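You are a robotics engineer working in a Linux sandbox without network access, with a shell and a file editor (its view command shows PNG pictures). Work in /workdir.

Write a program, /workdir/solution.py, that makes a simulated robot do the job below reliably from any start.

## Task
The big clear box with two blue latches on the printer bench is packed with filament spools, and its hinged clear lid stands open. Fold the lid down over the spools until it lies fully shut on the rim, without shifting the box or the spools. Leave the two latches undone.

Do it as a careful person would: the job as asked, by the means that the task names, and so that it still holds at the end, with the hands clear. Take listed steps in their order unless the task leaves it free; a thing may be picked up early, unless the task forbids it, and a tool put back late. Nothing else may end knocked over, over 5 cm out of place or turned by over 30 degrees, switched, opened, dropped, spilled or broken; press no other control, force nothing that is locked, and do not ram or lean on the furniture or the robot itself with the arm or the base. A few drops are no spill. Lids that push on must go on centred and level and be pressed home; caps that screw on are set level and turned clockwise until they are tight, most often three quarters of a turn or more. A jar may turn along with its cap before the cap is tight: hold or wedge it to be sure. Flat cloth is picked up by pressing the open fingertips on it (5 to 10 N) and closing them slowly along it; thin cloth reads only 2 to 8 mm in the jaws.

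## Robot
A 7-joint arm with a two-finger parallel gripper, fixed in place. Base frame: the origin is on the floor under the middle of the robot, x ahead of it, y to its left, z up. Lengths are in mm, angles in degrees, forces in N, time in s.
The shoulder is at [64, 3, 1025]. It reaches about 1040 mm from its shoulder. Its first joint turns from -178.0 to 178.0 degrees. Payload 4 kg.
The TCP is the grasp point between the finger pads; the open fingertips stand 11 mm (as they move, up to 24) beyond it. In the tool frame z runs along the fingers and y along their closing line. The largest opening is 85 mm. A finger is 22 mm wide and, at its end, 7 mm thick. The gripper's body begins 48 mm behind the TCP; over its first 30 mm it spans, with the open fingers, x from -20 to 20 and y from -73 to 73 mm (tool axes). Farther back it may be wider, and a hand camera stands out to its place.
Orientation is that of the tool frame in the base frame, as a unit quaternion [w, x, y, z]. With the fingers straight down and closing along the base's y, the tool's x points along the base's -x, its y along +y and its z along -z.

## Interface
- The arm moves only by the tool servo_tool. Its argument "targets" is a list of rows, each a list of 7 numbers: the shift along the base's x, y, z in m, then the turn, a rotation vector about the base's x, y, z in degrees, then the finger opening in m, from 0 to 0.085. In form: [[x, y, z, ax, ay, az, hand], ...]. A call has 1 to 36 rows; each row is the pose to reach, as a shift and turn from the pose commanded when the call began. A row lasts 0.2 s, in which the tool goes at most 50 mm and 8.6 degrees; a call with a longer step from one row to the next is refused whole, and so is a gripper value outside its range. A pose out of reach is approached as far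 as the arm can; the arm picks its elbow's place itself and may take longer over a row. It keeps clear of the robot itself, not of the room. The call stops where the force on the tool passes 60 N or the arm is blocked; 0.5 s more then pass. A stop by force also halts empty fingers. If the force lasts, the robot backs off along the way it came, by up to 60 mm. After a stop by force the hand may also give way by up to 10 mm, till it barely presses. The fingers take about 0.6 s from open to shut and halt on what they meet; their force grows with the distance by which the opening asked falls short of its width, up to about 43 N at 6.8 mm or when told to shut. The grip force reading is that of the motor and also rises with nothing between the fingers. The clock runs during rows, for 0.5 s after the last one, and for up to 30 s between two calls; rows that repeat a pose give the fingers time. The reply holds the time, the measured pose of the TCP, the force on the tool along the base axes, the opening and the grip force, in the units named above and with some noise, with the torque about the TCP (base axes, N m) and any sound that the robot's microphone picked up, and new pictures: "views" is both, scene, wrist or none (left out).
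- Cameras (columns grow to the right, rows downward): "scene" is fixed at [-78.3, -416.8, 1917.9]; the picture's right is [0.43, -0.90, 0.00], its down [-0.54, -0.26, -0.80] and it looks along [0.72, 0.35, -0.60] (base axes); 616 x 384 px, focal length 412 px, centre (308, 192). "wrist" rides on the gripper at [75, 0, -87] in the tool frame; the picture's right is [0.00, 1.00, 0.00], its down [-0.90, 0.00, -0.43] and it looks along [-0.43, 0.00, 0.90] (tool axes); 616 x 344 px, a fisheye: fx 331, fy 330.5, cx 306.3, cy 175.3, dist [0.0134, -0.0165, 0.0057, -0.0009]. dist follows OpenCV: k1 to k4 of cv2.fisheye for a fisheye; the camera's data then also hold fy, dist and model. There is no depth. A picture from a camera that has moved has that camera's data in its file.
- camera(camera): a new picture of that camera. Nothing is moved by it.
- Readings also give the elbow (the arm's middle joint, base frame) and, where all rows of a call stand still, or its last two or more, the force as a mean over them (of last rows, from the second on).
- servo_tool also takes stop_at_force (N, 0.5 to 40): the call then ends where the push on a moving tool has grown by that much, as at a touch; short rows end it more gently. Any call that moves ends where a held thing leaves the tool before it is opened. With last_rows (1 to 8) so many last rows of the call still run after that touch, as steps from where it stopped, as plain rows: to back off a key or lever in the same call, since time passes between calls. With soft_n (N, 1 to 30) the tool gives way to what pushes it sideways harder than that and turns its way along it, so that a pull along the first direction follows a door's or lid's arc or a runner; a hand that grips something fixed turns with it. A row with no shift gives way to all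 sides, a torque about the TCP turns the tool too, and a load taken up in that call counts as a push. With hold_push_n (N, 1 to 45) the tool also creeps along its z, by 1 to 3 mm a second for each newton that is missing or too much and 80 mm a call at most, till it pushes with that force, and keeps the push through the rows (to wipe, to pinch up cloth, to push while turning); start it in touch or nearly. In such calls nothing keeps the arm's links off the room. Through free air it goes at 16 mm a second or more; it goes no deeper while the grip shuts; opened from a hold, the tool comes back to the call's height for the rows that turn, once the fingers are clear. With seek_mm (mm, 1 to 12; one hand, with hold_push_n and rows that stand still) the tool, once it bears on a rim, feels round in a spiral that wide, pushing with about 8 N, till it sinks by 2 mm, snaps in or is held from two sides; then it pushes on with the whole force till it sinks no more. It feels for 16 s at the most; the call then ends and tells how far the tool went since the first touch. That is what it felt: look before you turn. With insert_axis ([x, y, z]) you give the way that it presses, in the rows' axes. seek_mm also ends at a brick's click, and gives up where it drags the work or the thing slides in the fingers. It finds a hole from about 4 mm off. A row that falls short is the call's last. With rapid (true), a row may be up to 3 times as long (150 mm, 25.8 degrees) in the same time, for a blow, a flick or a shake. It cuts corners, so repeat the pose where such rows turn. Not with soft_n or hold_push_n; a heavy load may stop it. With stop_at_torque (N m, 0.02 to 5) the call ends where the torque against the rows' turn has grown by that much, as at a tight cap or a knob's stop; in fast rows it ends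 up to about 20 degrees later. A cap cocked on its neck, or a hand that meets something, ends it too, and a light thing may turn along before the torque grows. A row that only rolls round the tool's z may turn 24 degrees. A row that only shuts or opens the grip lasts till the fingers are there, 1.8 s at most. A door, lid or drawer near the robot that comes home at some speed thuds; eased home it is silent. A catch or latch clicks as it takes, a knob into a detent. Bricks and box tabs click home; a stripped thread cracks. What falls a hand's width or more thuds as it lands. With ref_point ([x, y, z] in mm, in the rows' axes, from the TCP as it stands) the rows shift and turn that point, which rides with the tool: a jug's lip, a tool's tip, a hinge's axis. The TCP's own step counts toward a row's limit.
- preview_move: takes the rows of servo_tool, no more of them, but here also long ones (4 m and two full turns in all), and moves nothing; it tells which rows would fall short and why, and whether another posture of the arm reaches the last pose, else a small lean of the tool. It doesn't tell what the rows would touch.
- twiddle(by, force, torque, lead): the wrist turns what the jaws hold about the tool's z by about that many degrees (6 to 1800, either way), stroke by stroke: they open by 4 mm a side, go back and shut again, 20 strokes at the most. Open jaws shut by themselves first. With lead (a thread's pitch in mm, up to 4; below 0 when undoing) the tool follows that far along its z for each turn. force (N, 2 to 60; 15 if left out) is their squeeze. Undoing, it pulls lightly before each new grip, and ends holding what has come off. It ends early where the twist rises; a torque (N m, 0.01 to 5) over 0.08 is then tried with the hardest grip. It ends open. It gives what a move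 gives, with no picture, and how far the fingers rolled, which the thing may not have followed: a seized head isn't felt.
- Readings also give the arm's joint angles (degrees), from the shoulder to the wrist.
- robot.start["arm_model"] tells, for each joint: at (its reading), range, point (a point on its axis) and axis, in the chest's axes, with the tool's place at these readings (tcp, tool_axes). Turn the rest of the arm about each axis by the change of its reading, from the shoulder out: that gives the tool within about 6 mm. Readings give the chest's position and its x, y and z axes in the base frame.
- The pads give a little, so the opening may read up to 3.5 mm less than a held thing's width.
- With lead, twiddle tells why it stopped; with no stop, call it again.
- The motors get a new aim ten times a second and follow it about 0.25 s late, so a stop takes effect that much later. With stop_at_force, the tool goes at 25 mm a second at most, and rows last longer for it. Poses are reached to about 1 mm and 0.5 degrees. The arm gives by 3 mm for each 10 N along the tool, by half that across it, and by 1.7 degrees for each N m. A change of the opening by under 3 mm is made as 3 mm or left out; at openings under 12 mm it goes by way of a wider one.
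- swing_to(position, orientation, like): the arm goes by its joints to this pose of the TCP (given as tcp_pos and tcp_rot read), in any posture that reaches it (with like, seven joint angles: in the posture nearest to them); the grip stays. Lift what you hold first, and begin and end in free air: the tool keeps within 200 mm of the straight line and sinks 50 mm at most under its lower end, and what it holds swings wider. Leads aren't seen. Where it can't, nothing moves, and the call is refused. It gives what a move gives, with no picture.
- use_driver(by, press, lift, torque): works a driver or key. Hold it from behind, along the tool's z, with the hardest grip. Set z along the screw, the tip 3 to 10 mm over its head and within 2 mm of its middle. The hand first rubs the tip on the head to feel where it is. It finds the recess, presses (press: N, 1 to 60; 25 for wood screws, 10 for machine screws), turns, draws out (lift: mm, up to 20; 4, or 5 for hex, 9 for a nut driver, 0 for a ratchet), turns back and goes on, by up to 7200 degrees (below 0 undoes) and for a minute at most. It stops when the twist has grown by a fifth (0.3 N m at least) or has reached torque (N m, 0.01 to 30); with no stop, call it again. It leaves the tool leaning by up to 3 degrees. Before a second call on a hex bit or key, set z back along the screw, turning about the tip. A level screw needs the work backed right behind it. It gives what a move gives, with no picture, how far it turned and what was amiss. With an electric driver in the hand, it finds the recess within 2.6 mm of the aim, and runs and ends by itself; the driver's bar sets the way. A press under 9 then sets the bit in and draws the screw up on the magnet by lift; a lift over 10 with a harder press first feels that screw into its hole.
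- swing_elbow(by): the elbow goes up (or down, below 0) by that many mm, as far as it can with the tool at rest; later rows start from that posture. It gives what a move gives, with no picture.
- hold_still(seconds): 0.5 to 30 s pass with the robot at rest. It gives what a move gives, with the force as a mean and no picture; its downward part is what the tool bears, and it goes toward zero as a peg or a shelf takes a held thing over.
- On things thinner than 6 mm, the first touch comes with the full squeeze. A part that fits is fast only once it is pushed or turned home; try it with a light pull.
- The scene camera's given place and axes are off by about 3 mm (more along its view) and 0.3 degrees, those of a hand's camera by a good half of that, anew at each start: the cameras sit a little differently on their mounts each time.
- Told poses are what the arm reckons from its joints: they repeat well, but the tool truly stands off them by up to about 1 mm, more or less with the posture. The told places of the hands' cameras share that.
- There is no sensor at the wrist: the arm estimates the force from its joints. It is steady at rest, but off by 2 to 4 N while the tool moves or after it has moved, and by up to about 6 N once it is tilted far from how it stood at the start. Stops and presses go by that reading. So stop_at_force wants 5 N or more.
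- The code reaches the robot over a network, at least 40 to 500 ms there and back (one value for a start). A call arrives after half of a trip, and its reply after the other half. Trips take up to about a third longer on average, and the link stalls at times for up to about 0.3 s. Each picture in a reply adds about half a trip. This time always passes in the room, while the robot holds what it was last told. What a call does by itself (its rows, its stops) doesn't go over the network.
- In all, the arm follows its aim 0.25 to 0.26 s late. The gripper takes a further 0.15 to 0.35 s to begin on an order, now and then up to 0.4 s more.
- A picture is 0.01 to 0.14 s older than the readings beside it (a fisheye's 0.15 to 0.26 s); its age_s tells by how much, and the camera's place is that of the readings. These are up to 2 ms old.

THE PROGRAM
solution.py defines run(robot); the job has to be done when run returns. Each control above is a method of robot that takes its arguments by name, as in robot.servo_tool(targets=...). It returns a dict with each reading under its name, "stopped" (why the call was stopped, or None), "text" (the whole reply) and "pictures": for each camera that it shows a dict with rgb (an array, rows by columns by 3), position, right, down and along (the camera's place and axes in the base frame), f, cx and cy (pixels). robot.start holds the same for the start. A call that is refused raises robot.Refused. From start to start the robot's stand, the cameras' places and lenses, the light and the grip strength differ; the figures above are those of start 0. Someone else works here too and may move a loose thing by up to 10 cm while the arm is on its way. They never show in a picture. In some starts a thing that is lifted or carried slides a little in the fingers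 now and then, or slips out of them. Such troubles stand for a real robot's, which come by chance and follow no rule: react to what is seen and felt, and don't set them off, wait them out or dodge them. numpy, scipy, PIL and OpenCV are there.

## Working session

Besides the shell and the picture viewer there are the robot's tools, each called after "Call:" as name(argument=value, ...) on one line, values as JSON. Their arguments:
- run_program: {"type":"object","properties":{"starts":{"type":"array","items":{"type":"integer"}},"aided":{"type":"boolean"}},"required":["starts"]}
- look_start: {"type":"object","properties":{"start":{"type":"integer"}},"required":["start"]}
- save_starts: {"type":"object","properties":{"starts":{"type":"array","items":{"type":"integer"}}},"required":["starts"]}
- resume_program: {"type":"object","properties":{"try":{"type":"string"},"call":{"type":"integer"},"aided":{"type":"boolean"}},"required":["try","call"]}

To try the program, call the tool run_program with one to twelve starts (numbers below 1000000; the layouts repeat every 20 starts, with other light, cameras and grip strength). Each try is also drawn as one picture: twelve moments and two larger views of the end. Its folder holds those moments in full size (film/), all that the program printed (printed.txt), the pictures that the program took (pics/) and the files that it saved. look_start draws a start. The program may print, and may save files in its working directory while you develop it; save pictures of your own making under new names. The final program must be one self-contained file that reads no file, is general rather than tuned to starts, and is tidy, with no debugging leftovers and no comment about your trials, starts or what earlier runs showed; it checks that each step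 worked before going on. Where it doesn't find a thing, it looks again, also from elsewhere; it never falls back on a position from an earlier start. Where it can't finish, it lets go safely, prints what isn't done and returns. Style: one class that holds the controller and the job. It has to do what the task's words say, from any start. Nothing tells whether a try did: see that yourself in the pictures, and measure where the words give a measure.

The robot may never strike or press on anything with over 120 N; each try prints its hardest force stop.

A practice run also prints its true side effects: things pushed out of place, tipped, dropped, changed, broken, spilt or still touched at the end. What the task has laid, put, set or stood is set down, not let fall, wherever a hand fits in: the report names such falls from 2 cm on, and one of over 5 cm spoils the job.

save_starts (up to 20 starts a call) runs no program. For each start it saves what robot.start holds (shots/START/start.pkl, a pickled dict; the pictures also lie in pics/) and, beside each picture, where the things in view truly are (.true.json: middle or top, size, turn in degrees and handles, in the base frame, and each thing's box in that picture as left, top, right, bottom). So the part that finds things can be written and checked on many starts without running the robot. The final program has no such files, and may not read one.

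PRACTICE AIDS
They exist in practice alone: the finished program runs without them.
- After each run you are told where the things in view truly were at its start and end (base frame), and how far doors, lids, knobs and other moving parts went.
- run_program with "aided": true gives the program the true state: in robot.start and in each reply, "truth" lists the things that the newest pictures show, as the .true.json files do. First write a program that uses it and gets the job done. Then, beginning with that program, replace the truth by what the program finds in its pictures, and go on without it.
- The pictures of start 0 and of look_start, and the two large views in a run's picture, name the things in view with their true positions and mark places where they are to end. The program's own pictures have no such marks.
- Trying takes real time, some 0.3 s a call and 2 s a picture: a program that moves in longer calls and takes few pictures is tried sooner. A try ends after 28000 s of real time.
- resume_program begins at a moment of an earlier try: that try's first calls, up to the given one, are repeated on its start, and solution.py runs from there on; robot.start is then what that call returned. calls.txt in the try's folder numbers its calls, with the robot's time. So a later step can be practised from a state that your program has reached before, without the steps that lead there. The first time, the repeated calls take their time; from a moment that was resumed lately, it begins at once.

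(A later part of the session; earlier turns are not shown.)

View /workdir/pics/h.png

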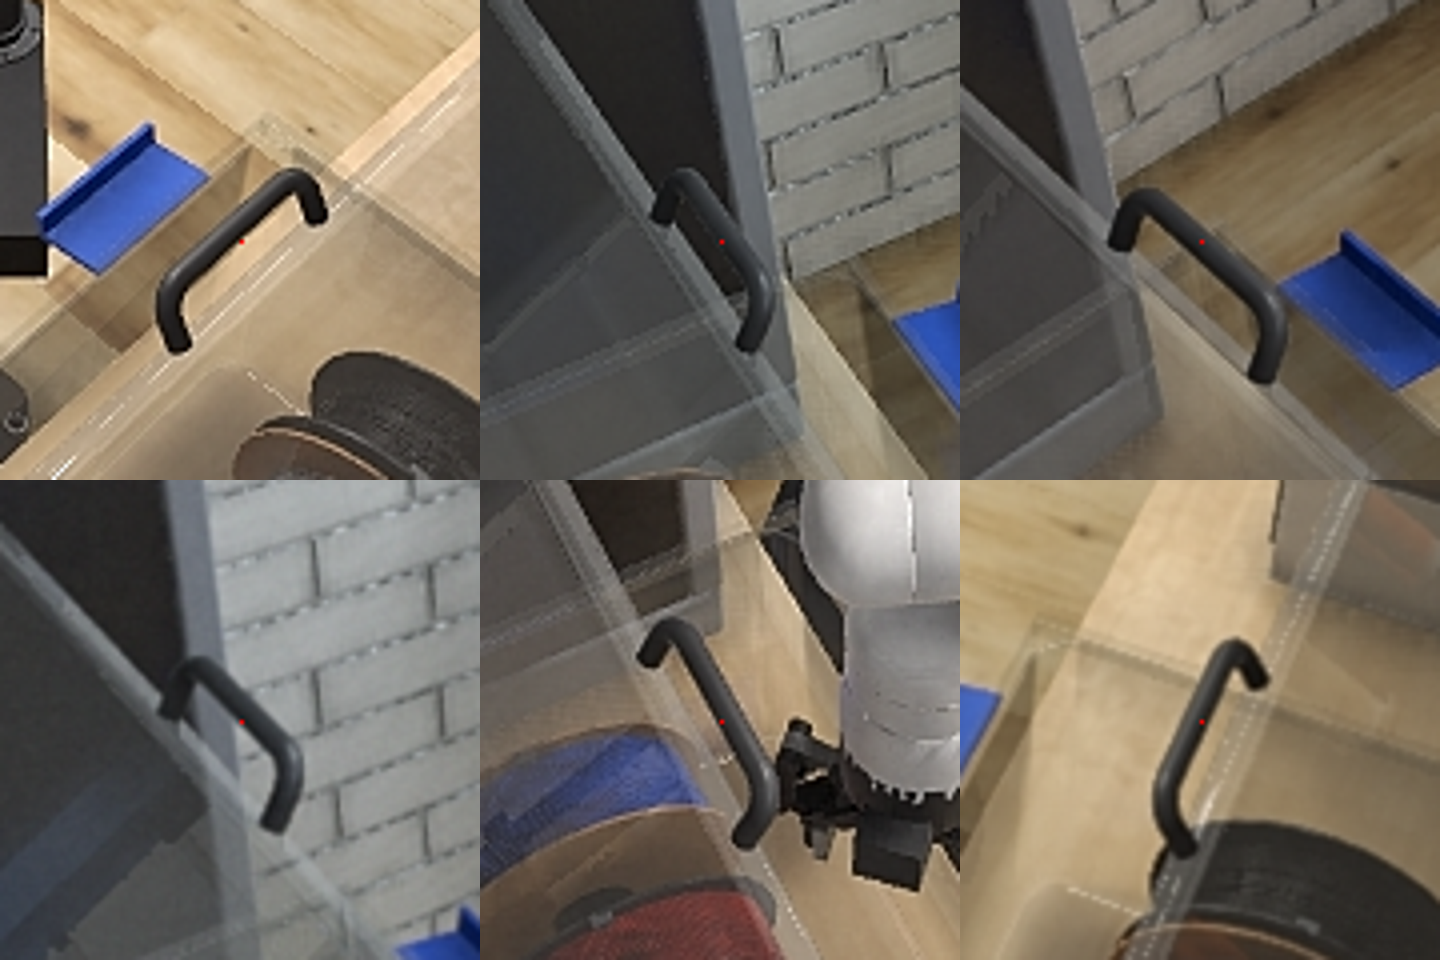

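View /workdir/pics/w.png

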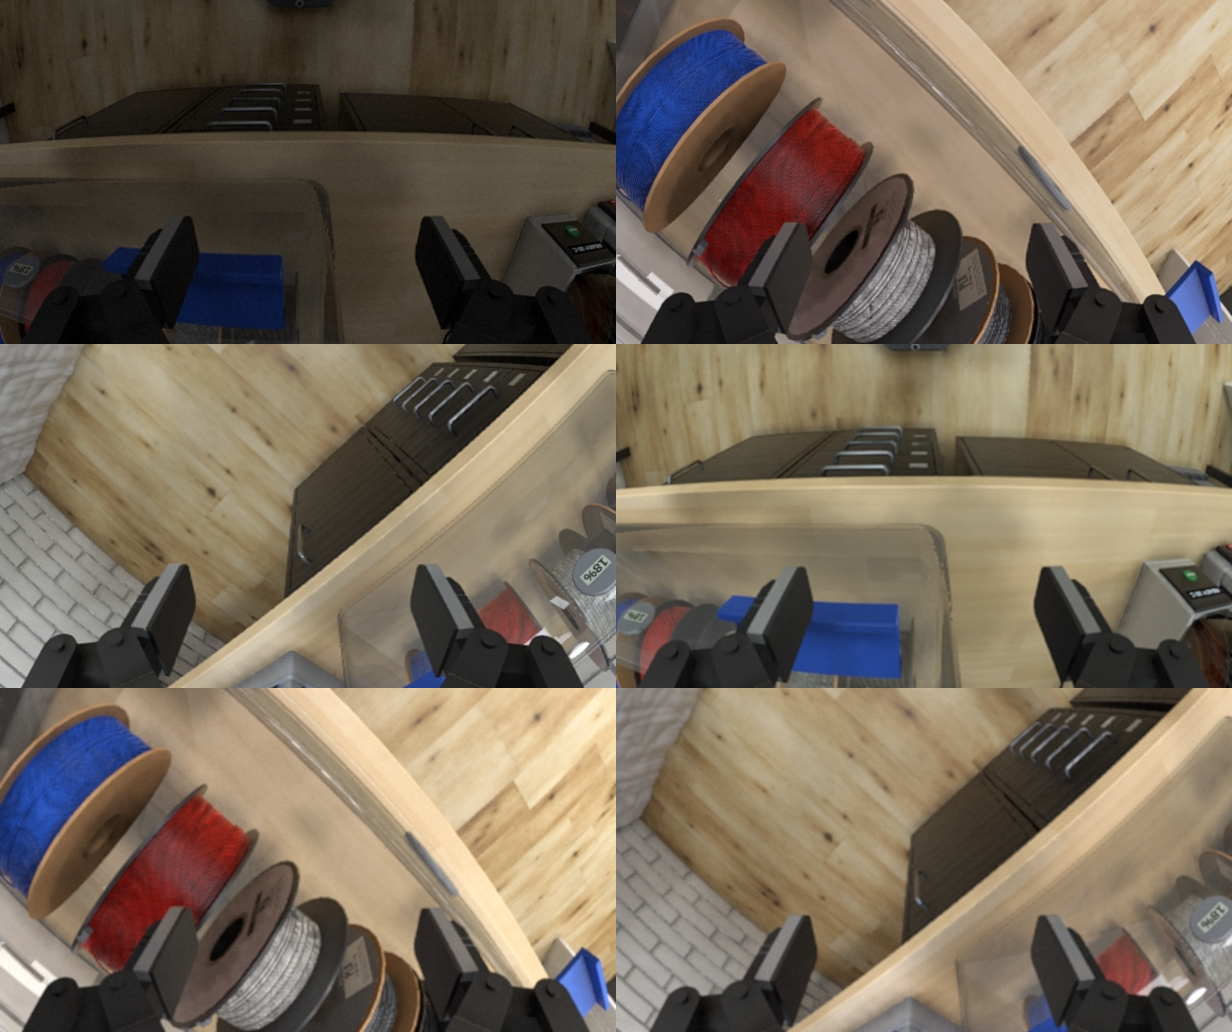

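```bash
cd /workdir; cat > geo.py <<'E'
import pickle,json,numpy as np
def load(s):
    d=pickle.load(open(f'shots/{s}/start.pkl','rb'))
    T={}
    for c in ['scene','wrist']:
        for t in json.load(open(f'shots/{s}/pics/000_{c}.true.json'))['things']: T.setdefault(t['name'],t)
    l=T['clear dry box lid']; v=np.array(l['axis']); v/=np.linalg.norm(v); u=np.cross([0,0,1],v)
    return d,np.array(l['pivot']),u,v
def ray(s,px):
    d,P,u,v=load(s); c=d['pictures']['scene']
    r=c['along']+c['right']*(px[0]-c['cx'])/c['f']+c['down']*(px[1]-c['cy'])/c['f']; r/=np.linalg.norm(r)
    R=np.array([u,v,[0,0,1]]); P=P*[1,1,0]
    return R@(c['position']-P),R@r
def tri(obs):
    A=np.zeros((3,3));b=np.zeros(3);rs=[ray(*o) for o in obs]
    for o,r in rs:
        M=np.eye(3)-np.outer(r,r);A+=M;b+=M@o
    x=np.linalg.solve(A,b)
    return x.round(1),[round(float(np.linalg.norm(np.cross(x-o,r))),1) for o,r in rs]
if __name__=='__main__':
    print('big printer top front-left',tri([(7,(309,75)),(14,(261,102)),(17,(419,155)),(15,(263,60)),(1,(449,157))]))
    print('left printer top front-right',tri([(0,(103,132)),(2,(135,128)),(3,(157,126)),(9,(131,143)),(16,(122,162))]))
    for s in range(3):
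        d,P,u,v=load(s);R=np.array([u,v,[0,0,1]]);P=P*[1,1,0]
        print(s,'shoulder',R@(np.array([64,0,1025])-P),'elbow',R@(d['elbow']-P),'tcp',R@(d['tcp_pos']-P))
    def px(s,i,x,y):
        d,P,u,v=load(s);c=d['pictures']['scene']
        l=[t for t in json.load(open(f'shots/{s}/pics/000_scene.true.json'))['things'] if t['name'].endswith('lid')][0]
        q=np.array(l['handles'][0])-c['position'];z=q@c['along']
        U,V=c['cx']+c['f']*(q@c['right'])/z,c['cy']+c['f']*(q@c['down'])/z
        return s,(int(U)-60+(x-480*(i%3))/4,int(V)-60+(y-480*(i//3))/4)
    def pol(x):
        x,e=x;return 'r',np.hypot(x[0],x[2]-1125),'ang',np.degrees(np.arctan2(x[2]-1125,x[0])),'v',x[1],e
    print('foot L',pol(tri([px(5,0,317,218),px(6,1,746,345),px(8,2,1262,377),px(11,3,273,826),px(15,4,744,842),px(19,5,1257,683)])))
    print('foot R',pol(tri([px(5,0,179,347),px(6,1,660,218),px(8,2,1121,245),px(11,3,169,713),px(15,4,647,660),px(19,5,1186,852)])))
    print('bar mid',pol(tri([px(5,0,230,235),px(6,1,727,230),px(8,2,1212,247),px(11,3,243,712),px(15,4,722,700),px(19,5,1195,720)])))
E
python3 geo.py
```

```text
big printer top front-left (array([ 326.8, -359.6, 1514.1]), [7.4, 10.7, 10.3, 5.7, 7.8])
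left printer top front-right (array([ 213.9,  798.7, 1344.9]), [1.2, 7.5, 25.4, 21.8, 34.3])
0 shoulder [ 754.  235. 1025.] elbow [ 558.2   -8.1 1304.1] tcp [ 445.2  252.8 1129.2]
1 shoulder [ 522.5519113  -419.31432124 1025.        ] elbow [ 410.75832919 -340.04765107 1420.9       ] tcp [ 301.58104218  -45.74980874 1129.7       ]
2 shoulder [ 772.86771184  239.70919882 1025.        ] elbow [ 692.1868281   145.02760082 1426.1       ] tcp [ 543.05800795 -130.95617588 1129.3       ]
foot L ('r', np.float64(359.3756391298665), 'ang', np.float64(59.83192904895543), 'v', np.float64(39.4), [2.5, 1.9, 6.3, 1.6, 1.9, 0.4])
foot R ('r', np.float64(359.2111496042404), 'ang', np.float64(59.90889496780543), 'v', np.float64(-41.2), [2.2, 1.7, 6.5, 1.6, 2.7, 1.3])
bar mid ('r', np.float64(382.5029411651628), 'ang', np.float64(59.71445077350895), 'v', np.float64(-1.8), [1.1, 1.7, 5.4, 1.4, 3.7, 0.9])
```

```bash
cd /workdir; cat > solution.py <<'E'
import pickle
import numpy as np
from scipy.spatial.transform import Rotation as Rot

UP = np.array([0., 0., 1.])

def aim(heading, pitch, roll=0.):
    h, p = np.radians([heading, pitch])
    f = np.array([np.cos(h), np.sin(h), 0.])
    z = f*np.cos(p) - UP*np.sin(p)
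    x = f*np.sin(p) + UP*np.cos(p)
    return Rot.from_matrix(np.column_stack([x, np.cross(z, x), z])) * Rot.from_euler('z', roll, degrees=True)

class Job:
    def __init__(s, robot):
        s.robot = robot; s.r = robot.start; s.log = []
        s.sync(); s.keep('start')
    def sync(s):
        s.p = np.array(s.r['tcp_pos']); s.R = Rot.from_quat(s.r['tcp_rot'], scalar_first=True)
    def keep(s, tag):
        r = s.r
        lid = [t['now'] for t in r.get('truth', []) if t['name'].endswith('box lid')]
        print(tag, r['time'], r['tcp_pos'], 'F', r['force'], 'M', r['moment'], 'g', r['grip_width'], r['grip_force'], 'J', r['joint angles'], 'E', r['elbow'], r['stopped'], lid)
        s.log.append((tag, r))
    def follow(s, poses, hand, tag, **kw):
        while poses:
            part, poses = poses[:20], poses[20:]
            rows = [[*((p-s.p)/1000), *(R*s.R.inv()).as_rotvec(degrees=True), hand/1000] for p, R in part]
            k = dict(kw)
            if poses: k.pop('views', None)
            s.r = s.robot.servo_tool(targets=np.array(rows).tolist(), **k)
            s.p, s.R = part[-1]
            s.keep(tag)
            if s.r['stopped'] or np.linalg.norm(s.p - s.r['tcp_pos']) > 8:
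                print(s.r['text']); s.sync(); return False
        return True
    def go(s, p, R, hand, tag, step=30, **kw):
        w = (R*s.R.inv()).as_rotvec()
        n = int(max(np.linalg.norm(p-s.p)/step, np.degrees(np.linalg.norm(w))/7))+1
        return s.follow([(s.p+(p-s.p)*t, Rot.from_rotvec(w*t)*s.R) for t in list(np.arange(1, n+1)/n)+[1, 1]], hand, tag, **kw)
    def run(s):
        lid = [t for t in s.r['truth'] if t['name'].endswith('box lid')][0]
        P = np.array(lid['pivot']); v = np.array(lid['axis']); v /= np.linalg.norm(v); u = np.cross(UP, v)
        head = np.degrees(np.arctan2(-u[1], -u[0]))
        sh = np.array(s.r['chest position']) + s.r['arm_model']['point'][1]
        d = (s.p-sh)*[1, 1, 0]; d /= np.linalg.norm(d); b = np.degrees(np.arctan2(d[1], d[0]))
        s.go(s.p+UP*110, aim(0, 72, 180), 85, 'lift', views='both')
        sign = -np.sign(s.r['joint angles'][6])
        p0, p1 = s.p, sh+d*330+UP*370
        ts = np.linspace(0, 1, 29)[1:]
        path = [(p0+(p1-p0)*min(1, 2*t), aim(b*t, 72-24*min(1, 2*t), sign*180*(1-t))) for t in ts]
        s.follow(path[:14]+[path[13]]*2, 85, 'half', views='both')
        s.follow(path[14:]+[path[-1]]*2, 85, 'survey', views='both')
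        s.go(P+u*440+UP*290, aim(head, 45), 85, 'inspect', views='both')
        def at(a, r=384): return P+r*(u*np.cos(np.radians(a))+UP*np.sin(np.radians(a)))
        R = aim(head, 35); z = R.apply([0, 0, 1])
        s.go(at(60)+u*150+UP*30, R, 85, 'pre0', views='both')
        s.go(at(60)-z*70, R, 85, 'pre', views='both')
        s.go(at(60)-z*6, R, 50, 'in', step=10, stop_at_force=8, views='both')
        s.follow([(s.p, s.R)]*4, 14, 'cage', views='both')
        for a0 in range(60, 0, -10):
            A = np.linspace(a0, max(a0-10, 2), 6)[1:]
            path = [(at(a)-6*aim(head, 35).apply([0, 0, 1]), aim(head, 35)) for a in A]
            if not s.follow(path+[path[-1]]*2, 14, f'arc{A[-1]}', stop_at_force=20, views='both'): break
        s.go(at(-1)-6*z, R, 14, 'press', step=2, stop_at_force=8, views='both')
        print(s.r['text'])
        s.follow([(s.p, s.R)]*4, 40, 'open', views='both')
        s.go(s.p-z*80, R, 40, 'out', step=10, views='both')
        s.go(P+u*500+UP*200, aim(head, 40), 85, 'end', views='both')

def run(robot):
    j = Job(robot)
    try:
        j.run()
    finally:
        pickle.dump(j.log, open('log.pkl', 'wb'))
E
```

```text
(no output)
```

Call:
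run_program(starts=[8], aided=true)

```text
start 8: the program ran to its end; ended at 41 s after 13 calls; force stops 0; side effects: none; picture: runs/003_start8/film.png
truly, at the start (base frame, mm): clear dry box lid middle [716.0, 313.0, 1279.0], turned to 60.0 degrees (shut 0.0, open 88.0); clear dry box right latch middle [640.0, -32.0, 1087.0], turned to 100.0 degrees (shut 0.0, open 100.0); clear dry box left latch middle [371.0, 237.0, 1087.0], turned to 100.0 degrees (shut 0.0, open 100.0); filament spool middle [732.0, 202.0, 968.0], turned -91.0 degrees; clear dry box middle [654.0, 251.0, 990.0], turned -45.0 degrees; filament spool middle [810.0, 124.0, 968.0], turned -91.0 degrees; filament spool middle [654.0, 279.0, 968.0], turned -91.0 degrees
truly, at the end (base frame, mm): clear dry box lid middle [700.0, 297.0, 1264.0], turned to 51.0 degrees (shut 0.0, open 88.0); clear dry box right latch middle [640.0, -32.0, 1087.0], turned to 100.0 degrees (shut 0.0, open 100.0); clear dry box left latch middle [371.0, 237.0, 1087.0], turned to 100.0 degrees (shut 0.0, open 100.0)
truly, parts that move: clear dry box lid turns from 0 (shut) to 88 (open) degrees: 60 at the start, 51 to 61 on the way, 51 at the end; clear dry box right latch turns from 0 (shut) to 100 (open) degrees: 100 at the start, 100 to 100 on the way, 100 at the end; clear dry box left latch turns from 0 (shut) to 100 (open) degrees: 100 at the start, 100 to 100 on the way, 100 at the end
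7, 76.3, 46.9, -71.5, 92.3, 46.8] E [171.0, 88.0, 1421.0] None [51.8]
time: 29.5
tcp_pos: [593.3, 192.7, 1434.4]
tcp_rot: [-0.182, 0.813, 0.34, 0.436]
force: [-13.9, -6.3, 18.7]
mean force: [-14.04, -6.19, 18.64]
moment: [0.34, 0.2, -0.03]
grip_width: 14.8
grip_force: 2.1
joint angles: [42.5, 18.7, 76.3, 46.9, -71.5, 92.3, 46.8]
elbow: [171.0, 88.0, 1421.0]
joints allow a turn about the tool's z of: [220.0, -130.0]
chest position: [-0.8, -0.1, 1024.8]
chest axes: [[1.0, 0.0, 0.0009], [0.0, 1.0, 0.0003], [-0.0009, -0.0003, 1.0]]
press 31.8 [587.7, 191.5, 1429.8] F [-5.2, -1.8, 4.5] M [0.01, -0.12, -0.34] g 13.9 0.1 J [44.3, 17.4, 76.2, 49.3, -69.9, 91.6, 48.3] E [162.0, 85.0, 1423.9] stopped in row 6: the force on the tool changed by as much as was asked; the commanded pose now lies on the row's line, as far along as the tool got [51.1]
time: 31.8
tcp_pos: [587.7, 191.5, 1429.8]
tcp_rot: [-0.186, 0.811, 0.344, 0.435]
force: [-5.2, -1.8, 4.5]
moment: [0.01, -0.12, -0.34]
grip_width: 13.9
grip_force: 0.1
joint angles: [44.3, 17.4, 76.2, 49.3, -69.9, 91.6, 48.3]
elbow: [162.0, 85.0, 1423.9]
joints allow a turn about the tool's z of: [220.0, -130.0]
chest position: [-0.3, -0.1, 1024.7]
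chest axes: [[1.0, 0.0, 0.0002], [0.0, 1.0, 0.0], [-0.0002, 0.0, 1.0]]
stopped in row 6: the force on the tool changed by as much as was asked; the commanded pose now lies on the row's line, as far along as the tool got
time: 31.8
tcp_pos: [587.7, 191.5, 1429.8]
tcp_rot: [-0.186, 0.811, 0.344, 0.435]
force: [-5.2, -1.8, 4.5]
moment: [0.01, -0.12, -0.34]
grip_width: 13.9
grip_force: 0.1
joint angles: [44.3, 17.4, 76.2, 49.3, -69.9, 91.6, 48.3]
elbow: [162.0, 85.0, 1423.9]
joints allow a turn about the tool's z of: [220.0, -130.0]
chest position: [-0.3, -0.1, 1024.7]
chest axes: [[1.0, 0.0, 0.0002], [0.0, 1.0, 0.0], [-0.0002, 0.0, 1.0]]
stopped in row 6: the force on the tool changed by as much as was asked; the commanded pose now lies on the row's line, as far along as the tool got
open 34.2 [587.5, 191.3, 1429.8] F [-2.3, -1.2, 2.3] M [-0.03, -0.13, -0.35] g 40.0 0.0 J [44.4, 17.4, 76.3, 49.1, -69.6, 91.6, 48.1] E [161.0, 84.8, 1424.0] None [51.0]
out 37.6 [542.2, 146.1, 1474.6] F [-2.4, -1.5, 2.5] M [0.22, 0.11, -0.42] g 40.0 0.0 J [34.0, 14.5, 73.7, 38.7, -71.6, 102.0, 42.4] E [157.9, 54.1, 1431.2] None [51.0]
end 40.9 [427.6, 23.6, 1324.2] F [-1.3, -1.4, 2.7] M [-0.03, 0.09, -0.16] g 85.2 0.0 J [51.0, -22.8, 50.8, 83.8, -17.7, 75.6, 47.0] E [-34.0, -127.9, 1414.0] None [51.0]
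```

```bash
cd /workdir; ls runs/003_start8 runs/003_start8/pics; head -12 runs/003_start8/printed.txt; cat runs/003_start8/calls.txt | cut -c1-200
```

```text
runs/003_start8:
calls.txt
film
film.png
log.pkl
pics
printed.txt
solution.py

runs/003_start8/pics:
000_scene.json
000_scene.png
000_wrist.json
000_wrist.png
001_scene.json
001_scene.png
001_wrist.json
001_wrist.png
002_scene.json
002_scene.png
002_wrist.json
002_wrist.png
003_scene.json
003_scene.png
003_wrist.json
003_wrist.png
004_scene.json
004_scene.png
004_wrist.json
004_wrist.png
005_scene.json
005_scene.png
005_wrist.json
005_wrist.png
006_scene.json
006_scene.png
006_wrist.json
006_wrist.png
007_scene.json
007_scene.png
007_wrist.json
007_wrist.png
008_scene.json
008_scene.png
008_wrist.json
008_wrist.png
009_scene.json
009_scene.png
009_wrist.json
009_wrist.png
011_scene.json
011_scene.png
011_wrist.json
011_wrist.png
012_scene.json
012_scene.png
012_wrist.json
012_wrist.png
013_scene.json
013_scene.png
013_wrist.json
013_wrist.png
start 0.0 [488.4, -100.7, 1129.5] F [0.0, 0.0, 0.0] M [0.0, 0.0, 0.0] g 85.2 0.0 J [-2.1, 17.4, 16.9, 70.8, -5.0, 92.5, -162.2] E [187.0, -10.1, 1426.0] None [60.0]
lift 1.9 [487.8, -100.6, 1239.7] F [-0.3, 0.4, 1.5] M [0.17, -0.05, -0.25] g 85.2 0.0 J [-2.6, 6.2, 17.4, 67.1, -7.9, 90.1, -161.6] E [107.1, -8.1, 1443.0] None [60.0]
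half 6.1 [381.6, -77.0, 1394.8] F [-1.7, -0.5, 1.9] M [0.39, 0.08, -0.39] g 85.2 0.1 J [5.5, -17.8, 13.2, 68.2, 2.4, 87.0, -87.0] E [-65.8, -17.9, 1425.9] None [60.0]
survey 10.3 [382.1, -76.5, 1394.6] F [-1.1, 0.4, 2.9] M [0.17, 0.12, -0.23] g 85.2 0.1 J [25.7, -19.0, 16.2, 68.3, 19.1, 89.3, -14.3] E [-58.6, -64.2, 1422.8] None [60.0]
inspect 14.0 [468.7, 65.9, 1414.8] F [-1.1, -1.3, 2.6] M [0.08, 0.07, -0.22] g 85.2 0.1 J [55.2, 2.8, 83.2, 52.7, -46.9, 103.7, 51.0] E [83.9, 16.0, 1445.0] None [60.0]
pre0 16.5 [538.0, 135.4, 1487.7] F [-1.9, -1.1, 2.4] M [0.03, -0.14, -0.48] g 85.2 0.1 J [26.0, 15.9, 72.4, 33.0, -78.0, 106.0, 39.9] E [173.0, 44.0, 1427.8] None [60.0]
pre 18.7 [591.2, 188.3, 1494.4] F [-2.4, -1.6, 2.8] M [0.0, -0.18, -0.24] g 85.2 0.1 J [4.1, 27.2, 63.2, 2.0, -96.1, 103.1, 20.1] E [258.0, 5.1, 1396.0] None [60.0]
time: 18.7
tcp_pos: [591.2, 188.3, 1494.4]
tcp_rot: [-0.176, 0.819, 0.339, 0.428]
force: [-2.4, -1.6, 2.8]
moment: [0.0, -0.18, -0.24]
1 1.9 s servo_tool
2 6.1 s servo_tool
3 10.3 s servo_tool
4 14.0 s servo_tool
5 16.5 s servo_tool
6 18.7 s servo_tool
7 22.9 s servo_tool
8 25.3 s servo_tool
9 29.5 s servo_tool
10 31.8 s servo_tool
11 34.2 s servo_tool
12 37.6 s servo_tool
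13 40.9 s servo_tool
```

View /workdir/runs/003_start8/film.png

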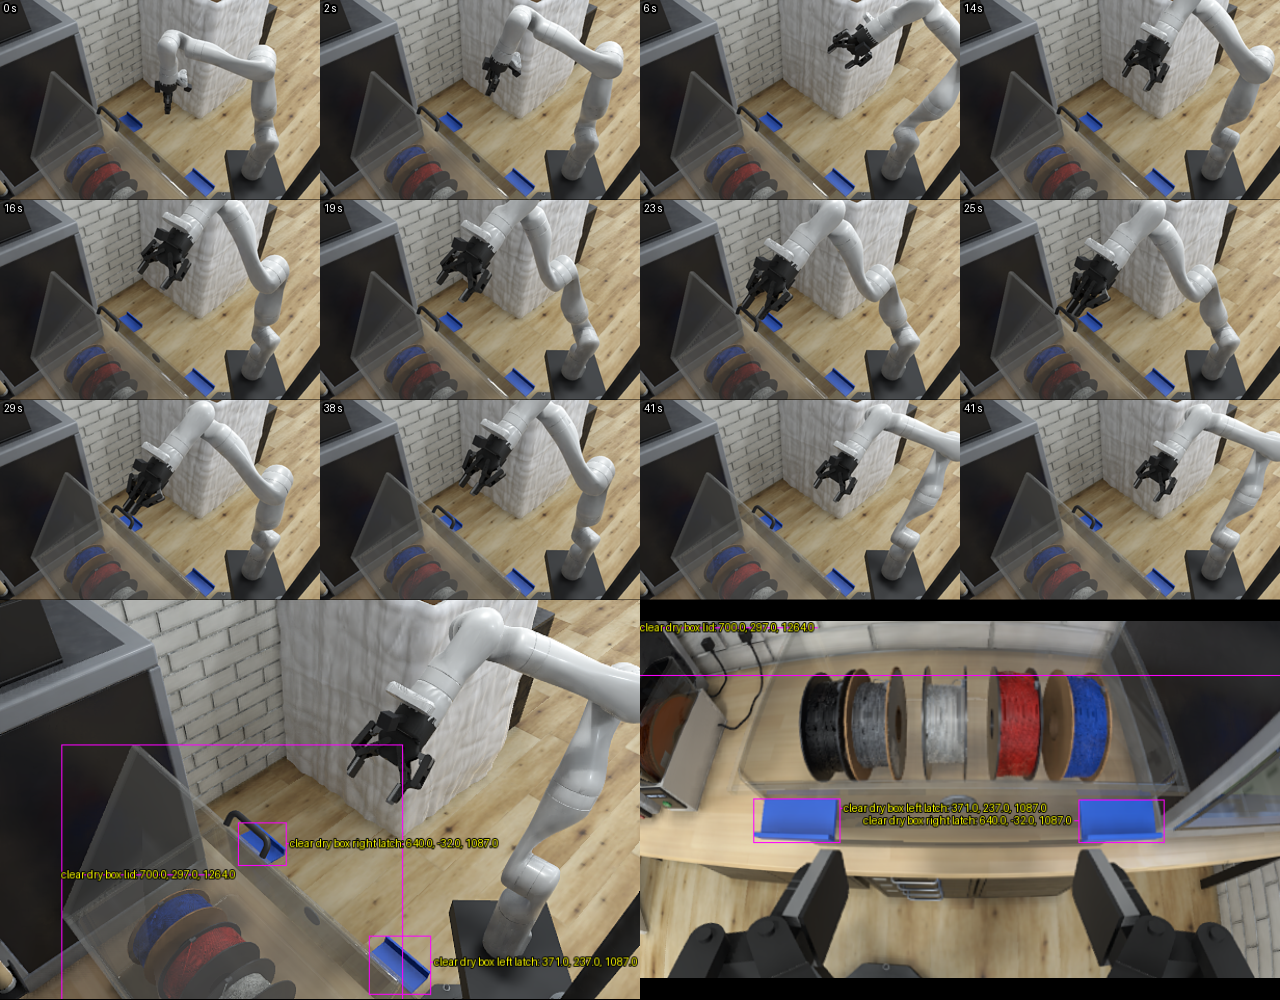

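```bash
cd /workdir; grep ' F \[' runs/003_start8/printed.txt | cut -c1-230; sed -n 8,24p runs/003_start8/printed.txt; cat > sheet.py <<'E'
import sys,glob
from PIL import Image,ImageDraw
fs=[f for a in sys.argv[2:] for f in sorted(glob.glob(a))]
n=len(fs);c=2 if n<=8 else 3;H=max(Image.open(f).size[1] for f in fs);Wd=max(Image.open(f).size[0] for f in fs)
W=Image.new('RGB',(Wd*c,H*((n+c-1)//c)))
for i,f in enumerate(fs):
    im=Image.open(f).convert('RGB');ImageDraw.Draw(im).text((3,3),f[-40:],fill=(255,255,0));W.paste(im,(Wd*(i%c),H*(i//c)))
W.save(sys.argv[1])
E
python3 sheet.py pics/a.jpg 'runs/003_start8/pics/00[2-9]_wrist.png'
```

```text
start 0.0 [488.4, -100.7, 1129.5] F [0.0, 0.0, 0.0] M [0.0, 0.0, 0.0] g 85.2 0.0 J [-2.1, 17.4, 16.9, 70.8, -5.0, 92.5, -162.2] E [187.0, -10.1, 1426.0] None [60.0]
lift 1.9 [487.8, -100.6, 1239.7] F [-0.3, 0.4, 1.5] M [0.17, -0.05, -0.25] g 85.2 0.0 J [-2.6, 6.2, 17.4, 67.1, -7.9, 90.1, -161.6] E [107.1, -8.1, 1443.0] None [60.0]
half 6.1 [381.6, -77.0, 1394.8] F [-1.7, -0.5, 1.9] M [0.39, 0.08, -0.39] g 85.2 0.1 J [5.5, -17.8, 13.2, 68.2, 2.4, 87.0, -87.0] E [-65.8, -17.9, 1425.9] None [60.0]
survey 10.3 [382.1, -76.5, 1394.6] F [-1.1, 0.4, 2.9] M [0.17, 0.12, -0.23] g 85.2 0.1 J [25.7, -19.0, 16.2, 68.3, 19.1, 89.3, -14.3] E [-58.6, -64.2, 1422.8] None [60.0]
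inspect 14.0 [468.7, 65.9, 1414.8] F [-1.1, -1.3, 2.6] M [0.08, 0.07, -0.22] g 85.2 0.1 J [55.2, 2.8, 83.2, 52.7, -46.9, 103.7, 51.0] E [83.9, 16.0, 1445.0] None [60.0]
pre0 16.5 [538.0, 135.4, 1487.7] F [-1.9, -1.1, 2.4] M [0.03, -0.14, -0.48] g 85.2 0.1 J [26.0, 15.9, 72.4, 33.0, -78.0, 106.0, 39.9] E [173.0, 44.0, 1427.8] None [60.0]
pre 18.7 [591.2, 188.3, 1494.4] F [-2.4, -1.6, 2.8] M [0.0, -0.18, -0.24] g 85.2 0.1 J [4.1, 27.2, 63.2, 2.0, -96.1, 103.1, 20.1] E [258.0, 5.1, 1396.0] None [60.0]
in 22.9 [631.1, 229.5, 1468.3] F [-3.7, -2.0, 4.0] M [0.05, -0.08, -0.3] g 50.4 0.3 J [13.8, 30.0, 65.7, 7.9, -90.2, 98.2, 23.3] E [272.1, 42.0, 1386.1] stopped in row 8: the force on the tool changed by as much as was asked; the 
cage 25.3 [628.7, 229.2, 1469.0] F [-6.2, -1.5, 5.6] M [0.03, -0.06, -0.33] g 14.8 1.0 J [15.0, 29.5, 66.1, 9.7, -89.7, 98.2, 24.4] E [268.1, 45.9, 1388.0] None [61.0]
arc50.0 29.5 [593.3, 192.7, 1434.4] F [-13.9, -6.3, 18.7] M [0.34, 0.2, -0.03] g 14.8 2.1 J [42.5, 18.7, 76.3, 46.9, -71.5, 92.3, 46.8] E [171.0, 88.0, 1421.0] None [51.8]
press 31.8 [587.7, 191.5, 1429.8] F [-5.2, -1.8, 4.5] M [0.01, -0.12, -0.34] g 13.9 0.1 J [44.3, 17.4, 76.2, 49.3, -69.9, 91.6, 48.3] E [162.0, 85.0, 1423.9] stopped in row 6: the force on the tool changed by as much as was asked;
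open 34.2 [587.5, 191.3, 1429.8] F [-2.3, -1.2, 2.3] M [-0.03, -0.13, -0.35] g 40.0 0.0 J [44.4, 17.4, 76.3, 49.1, -69.6, 91.6, 48.1] E [161.0, 84.8, 1424.0] None [51.0]
out 37.6 [542.2, 146.1, 1474.6] F [-2.4, -1.5, 2.5] M [0.22, 0.11, -0.42] g 40.0 0.0 J [34.0, 14.5, 73.7, 38.7, -71.6, 102.0, 42.4] E [157.9, 54.1, 1431.2] None [51.0]
end 40.9 [427.6, 23.6, 1324.2] F [-1.3, -1.4, 2.7] M [-0.03, 0.09, -0.16] g 85.2 0.0 J [51.0, -22.8, 50.8, 83.8, -17.7, 75.6, 47.0] E [-34.0, -127.9, 1414.0] None [51.0]
time: 18.7
tcp_pos: [591.2, 188.3, 1494.4]
tcp_rot: [-0.176, 0.819, 0.339, 0.428]
force: [-2.4, -1.6, 2.8]
moment: [0.0, -0.18, -0.24]
grip_width: 85.2
grip_force: 0.1
joint angles: [4.1, 27.2, 63.2, 2.0, -96.1, 103.1, 20.1]
elbow: [258.0, 5.1, 1396.0]
out of reach, approached as far as the arm can: row 4 (row 4: joint 4 at its end (1 is at the shoulder); short by 18.0 mm and 0.0 degrees)
joints allow a turn about the tool's z of: [200.0, -150.0]
chest position: [-0.0, 0.2, 1024.7]
chest axes: [[1.0, 0.0, 0.0], [0.0, 1.0, 0.0], [0.0, 0.0, 1.0]]
in 22.9 [631.1, 229.5, 1468.3] F [-3.7, -2.0, 4.0] M [0.05, -0.08, -0.3] g 50.4 0.3 J [13.8, 30.0, 65.7, 7.9, -90.2, 98.2, 23.3] E [272.1, 42.0, 1386.1] stopped in row 8: the force on the tool changed by as much as was asked; the commanded pose now lies on the row's line, as far along as the tool got [60.5]
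time: 22.9
tcp_pos: [631.1, 229.5, 1468.3]
tcp_rot: [-0.178, 0.818, 0.34, 0.429]
```

View /workdir/pics/a.jpg

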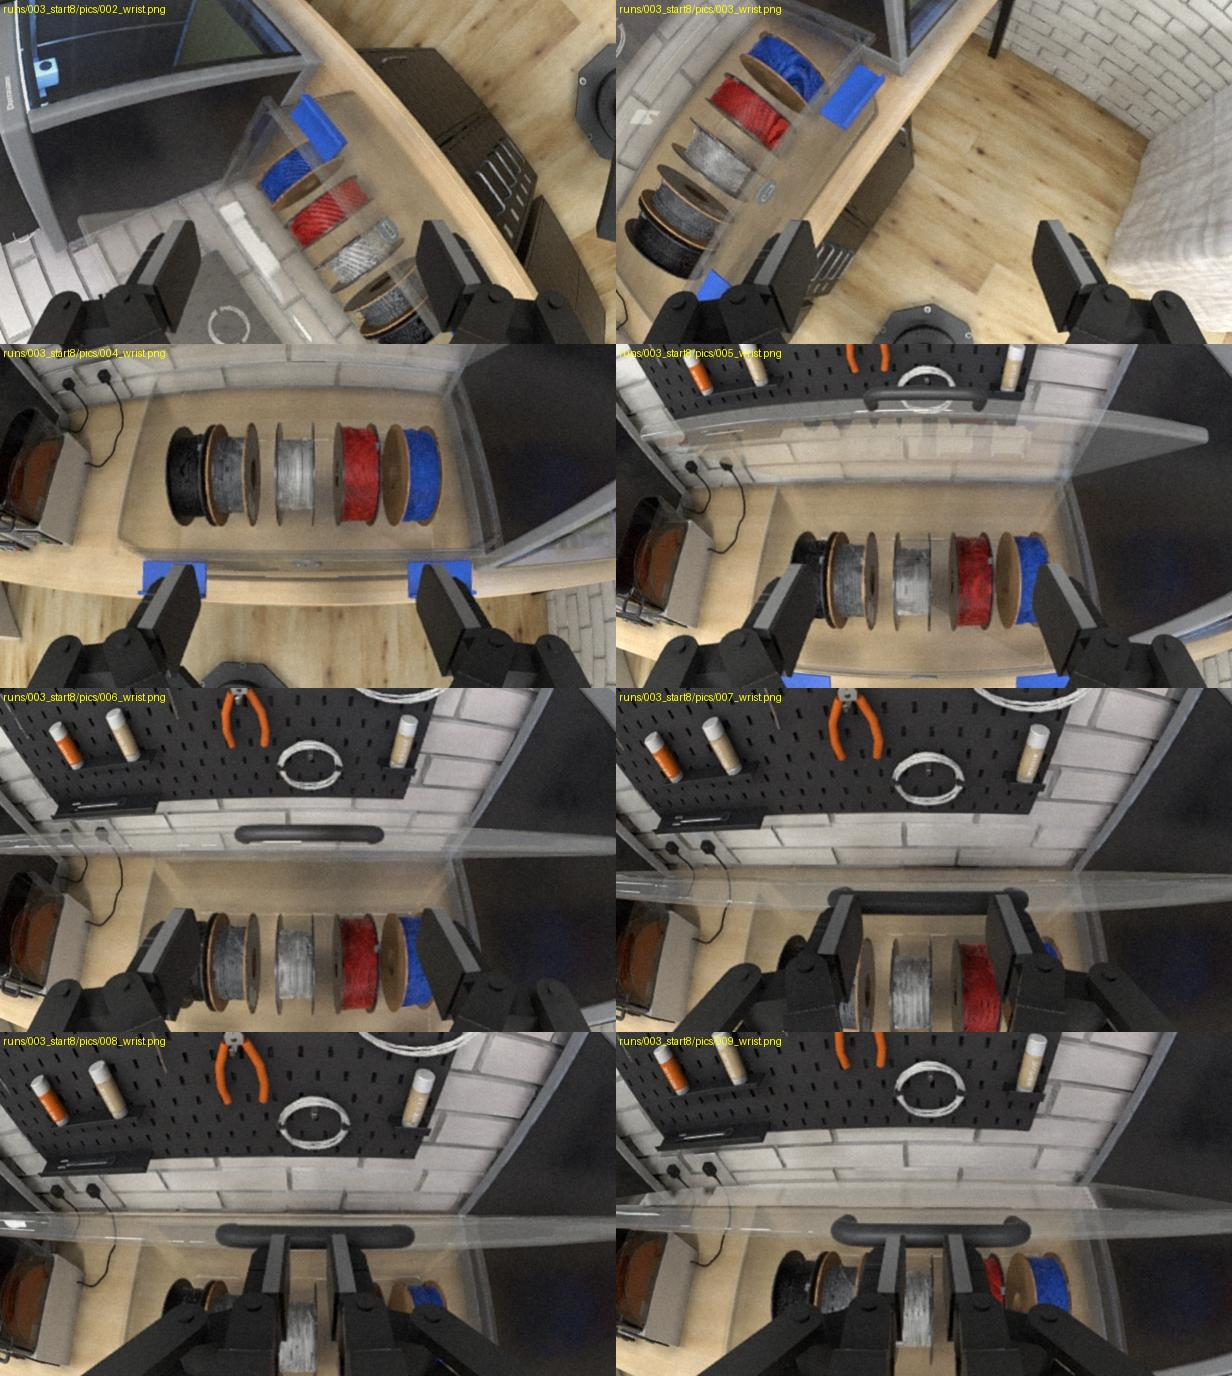

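```bash
cd /workdir; python3 - <<'E'
s=open('solution.py').read()
a=s.index("        s.go(P+u*440"); b=s.index("def run(robot)")
s=s[:a]+'''        s.go(P+u*500+UP*220, aim(head, 40), 85, 'inspect', views='both')
        def at(a, r=380): return P+r*(u*np.cos(np.radians(a))+UP*np.sin(np.radians(a)))
        s.go(at(42, 480), aim(head, 28), 85, 'mid', views='both')
        s.go(at(56, 455), aim(head, 20), 85, 'top', views='both')
        s.go(at(52, 470), aim(head, 20), 85, 'back')
        R = aim(head, 25, sign*90); z = R.apply([0, 0, 1])
        s.go(at(60)-z*100, R, 32, 'pre', views='both')
        s.go(at(60)-z*13, R, 32, 'in', step=10, stop_at_force=8, views='both')
        s.follow([(s.p, s.R)]*4, 0, 'grip', views='wrist')
        s.follow([(s.p, s.R)]*4, 14, 'cage')
        for a0 in range(60, 0, -10):
            A = np.linspace(a0, max(a0-10, 2), 6)[1:]
            path = [(at(a)-13*z, R) for a in A]
            if not s.follow(path+[path[-1]]*2, 14, f'arc{A[-1]}', stop_at_force=25, views='wrist'): return
        s.go(at(-2)-13*z, R, 14, 'press', step=2, stop_at_force=8, views='both')
        print(s.r['text'])
        s.follow([(s.p, s.R)]*4, 32, 'open', views='both')
        s.go(s.p-z*80, R, 32, 'out', step=10, views='both')
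        s.go(P+u*500+UP*200, aim(head, 40), 85, 'end', views='both')

'''+s[b:]
open('solution.py','w').write(s)
E
```

```text
(no output)
```

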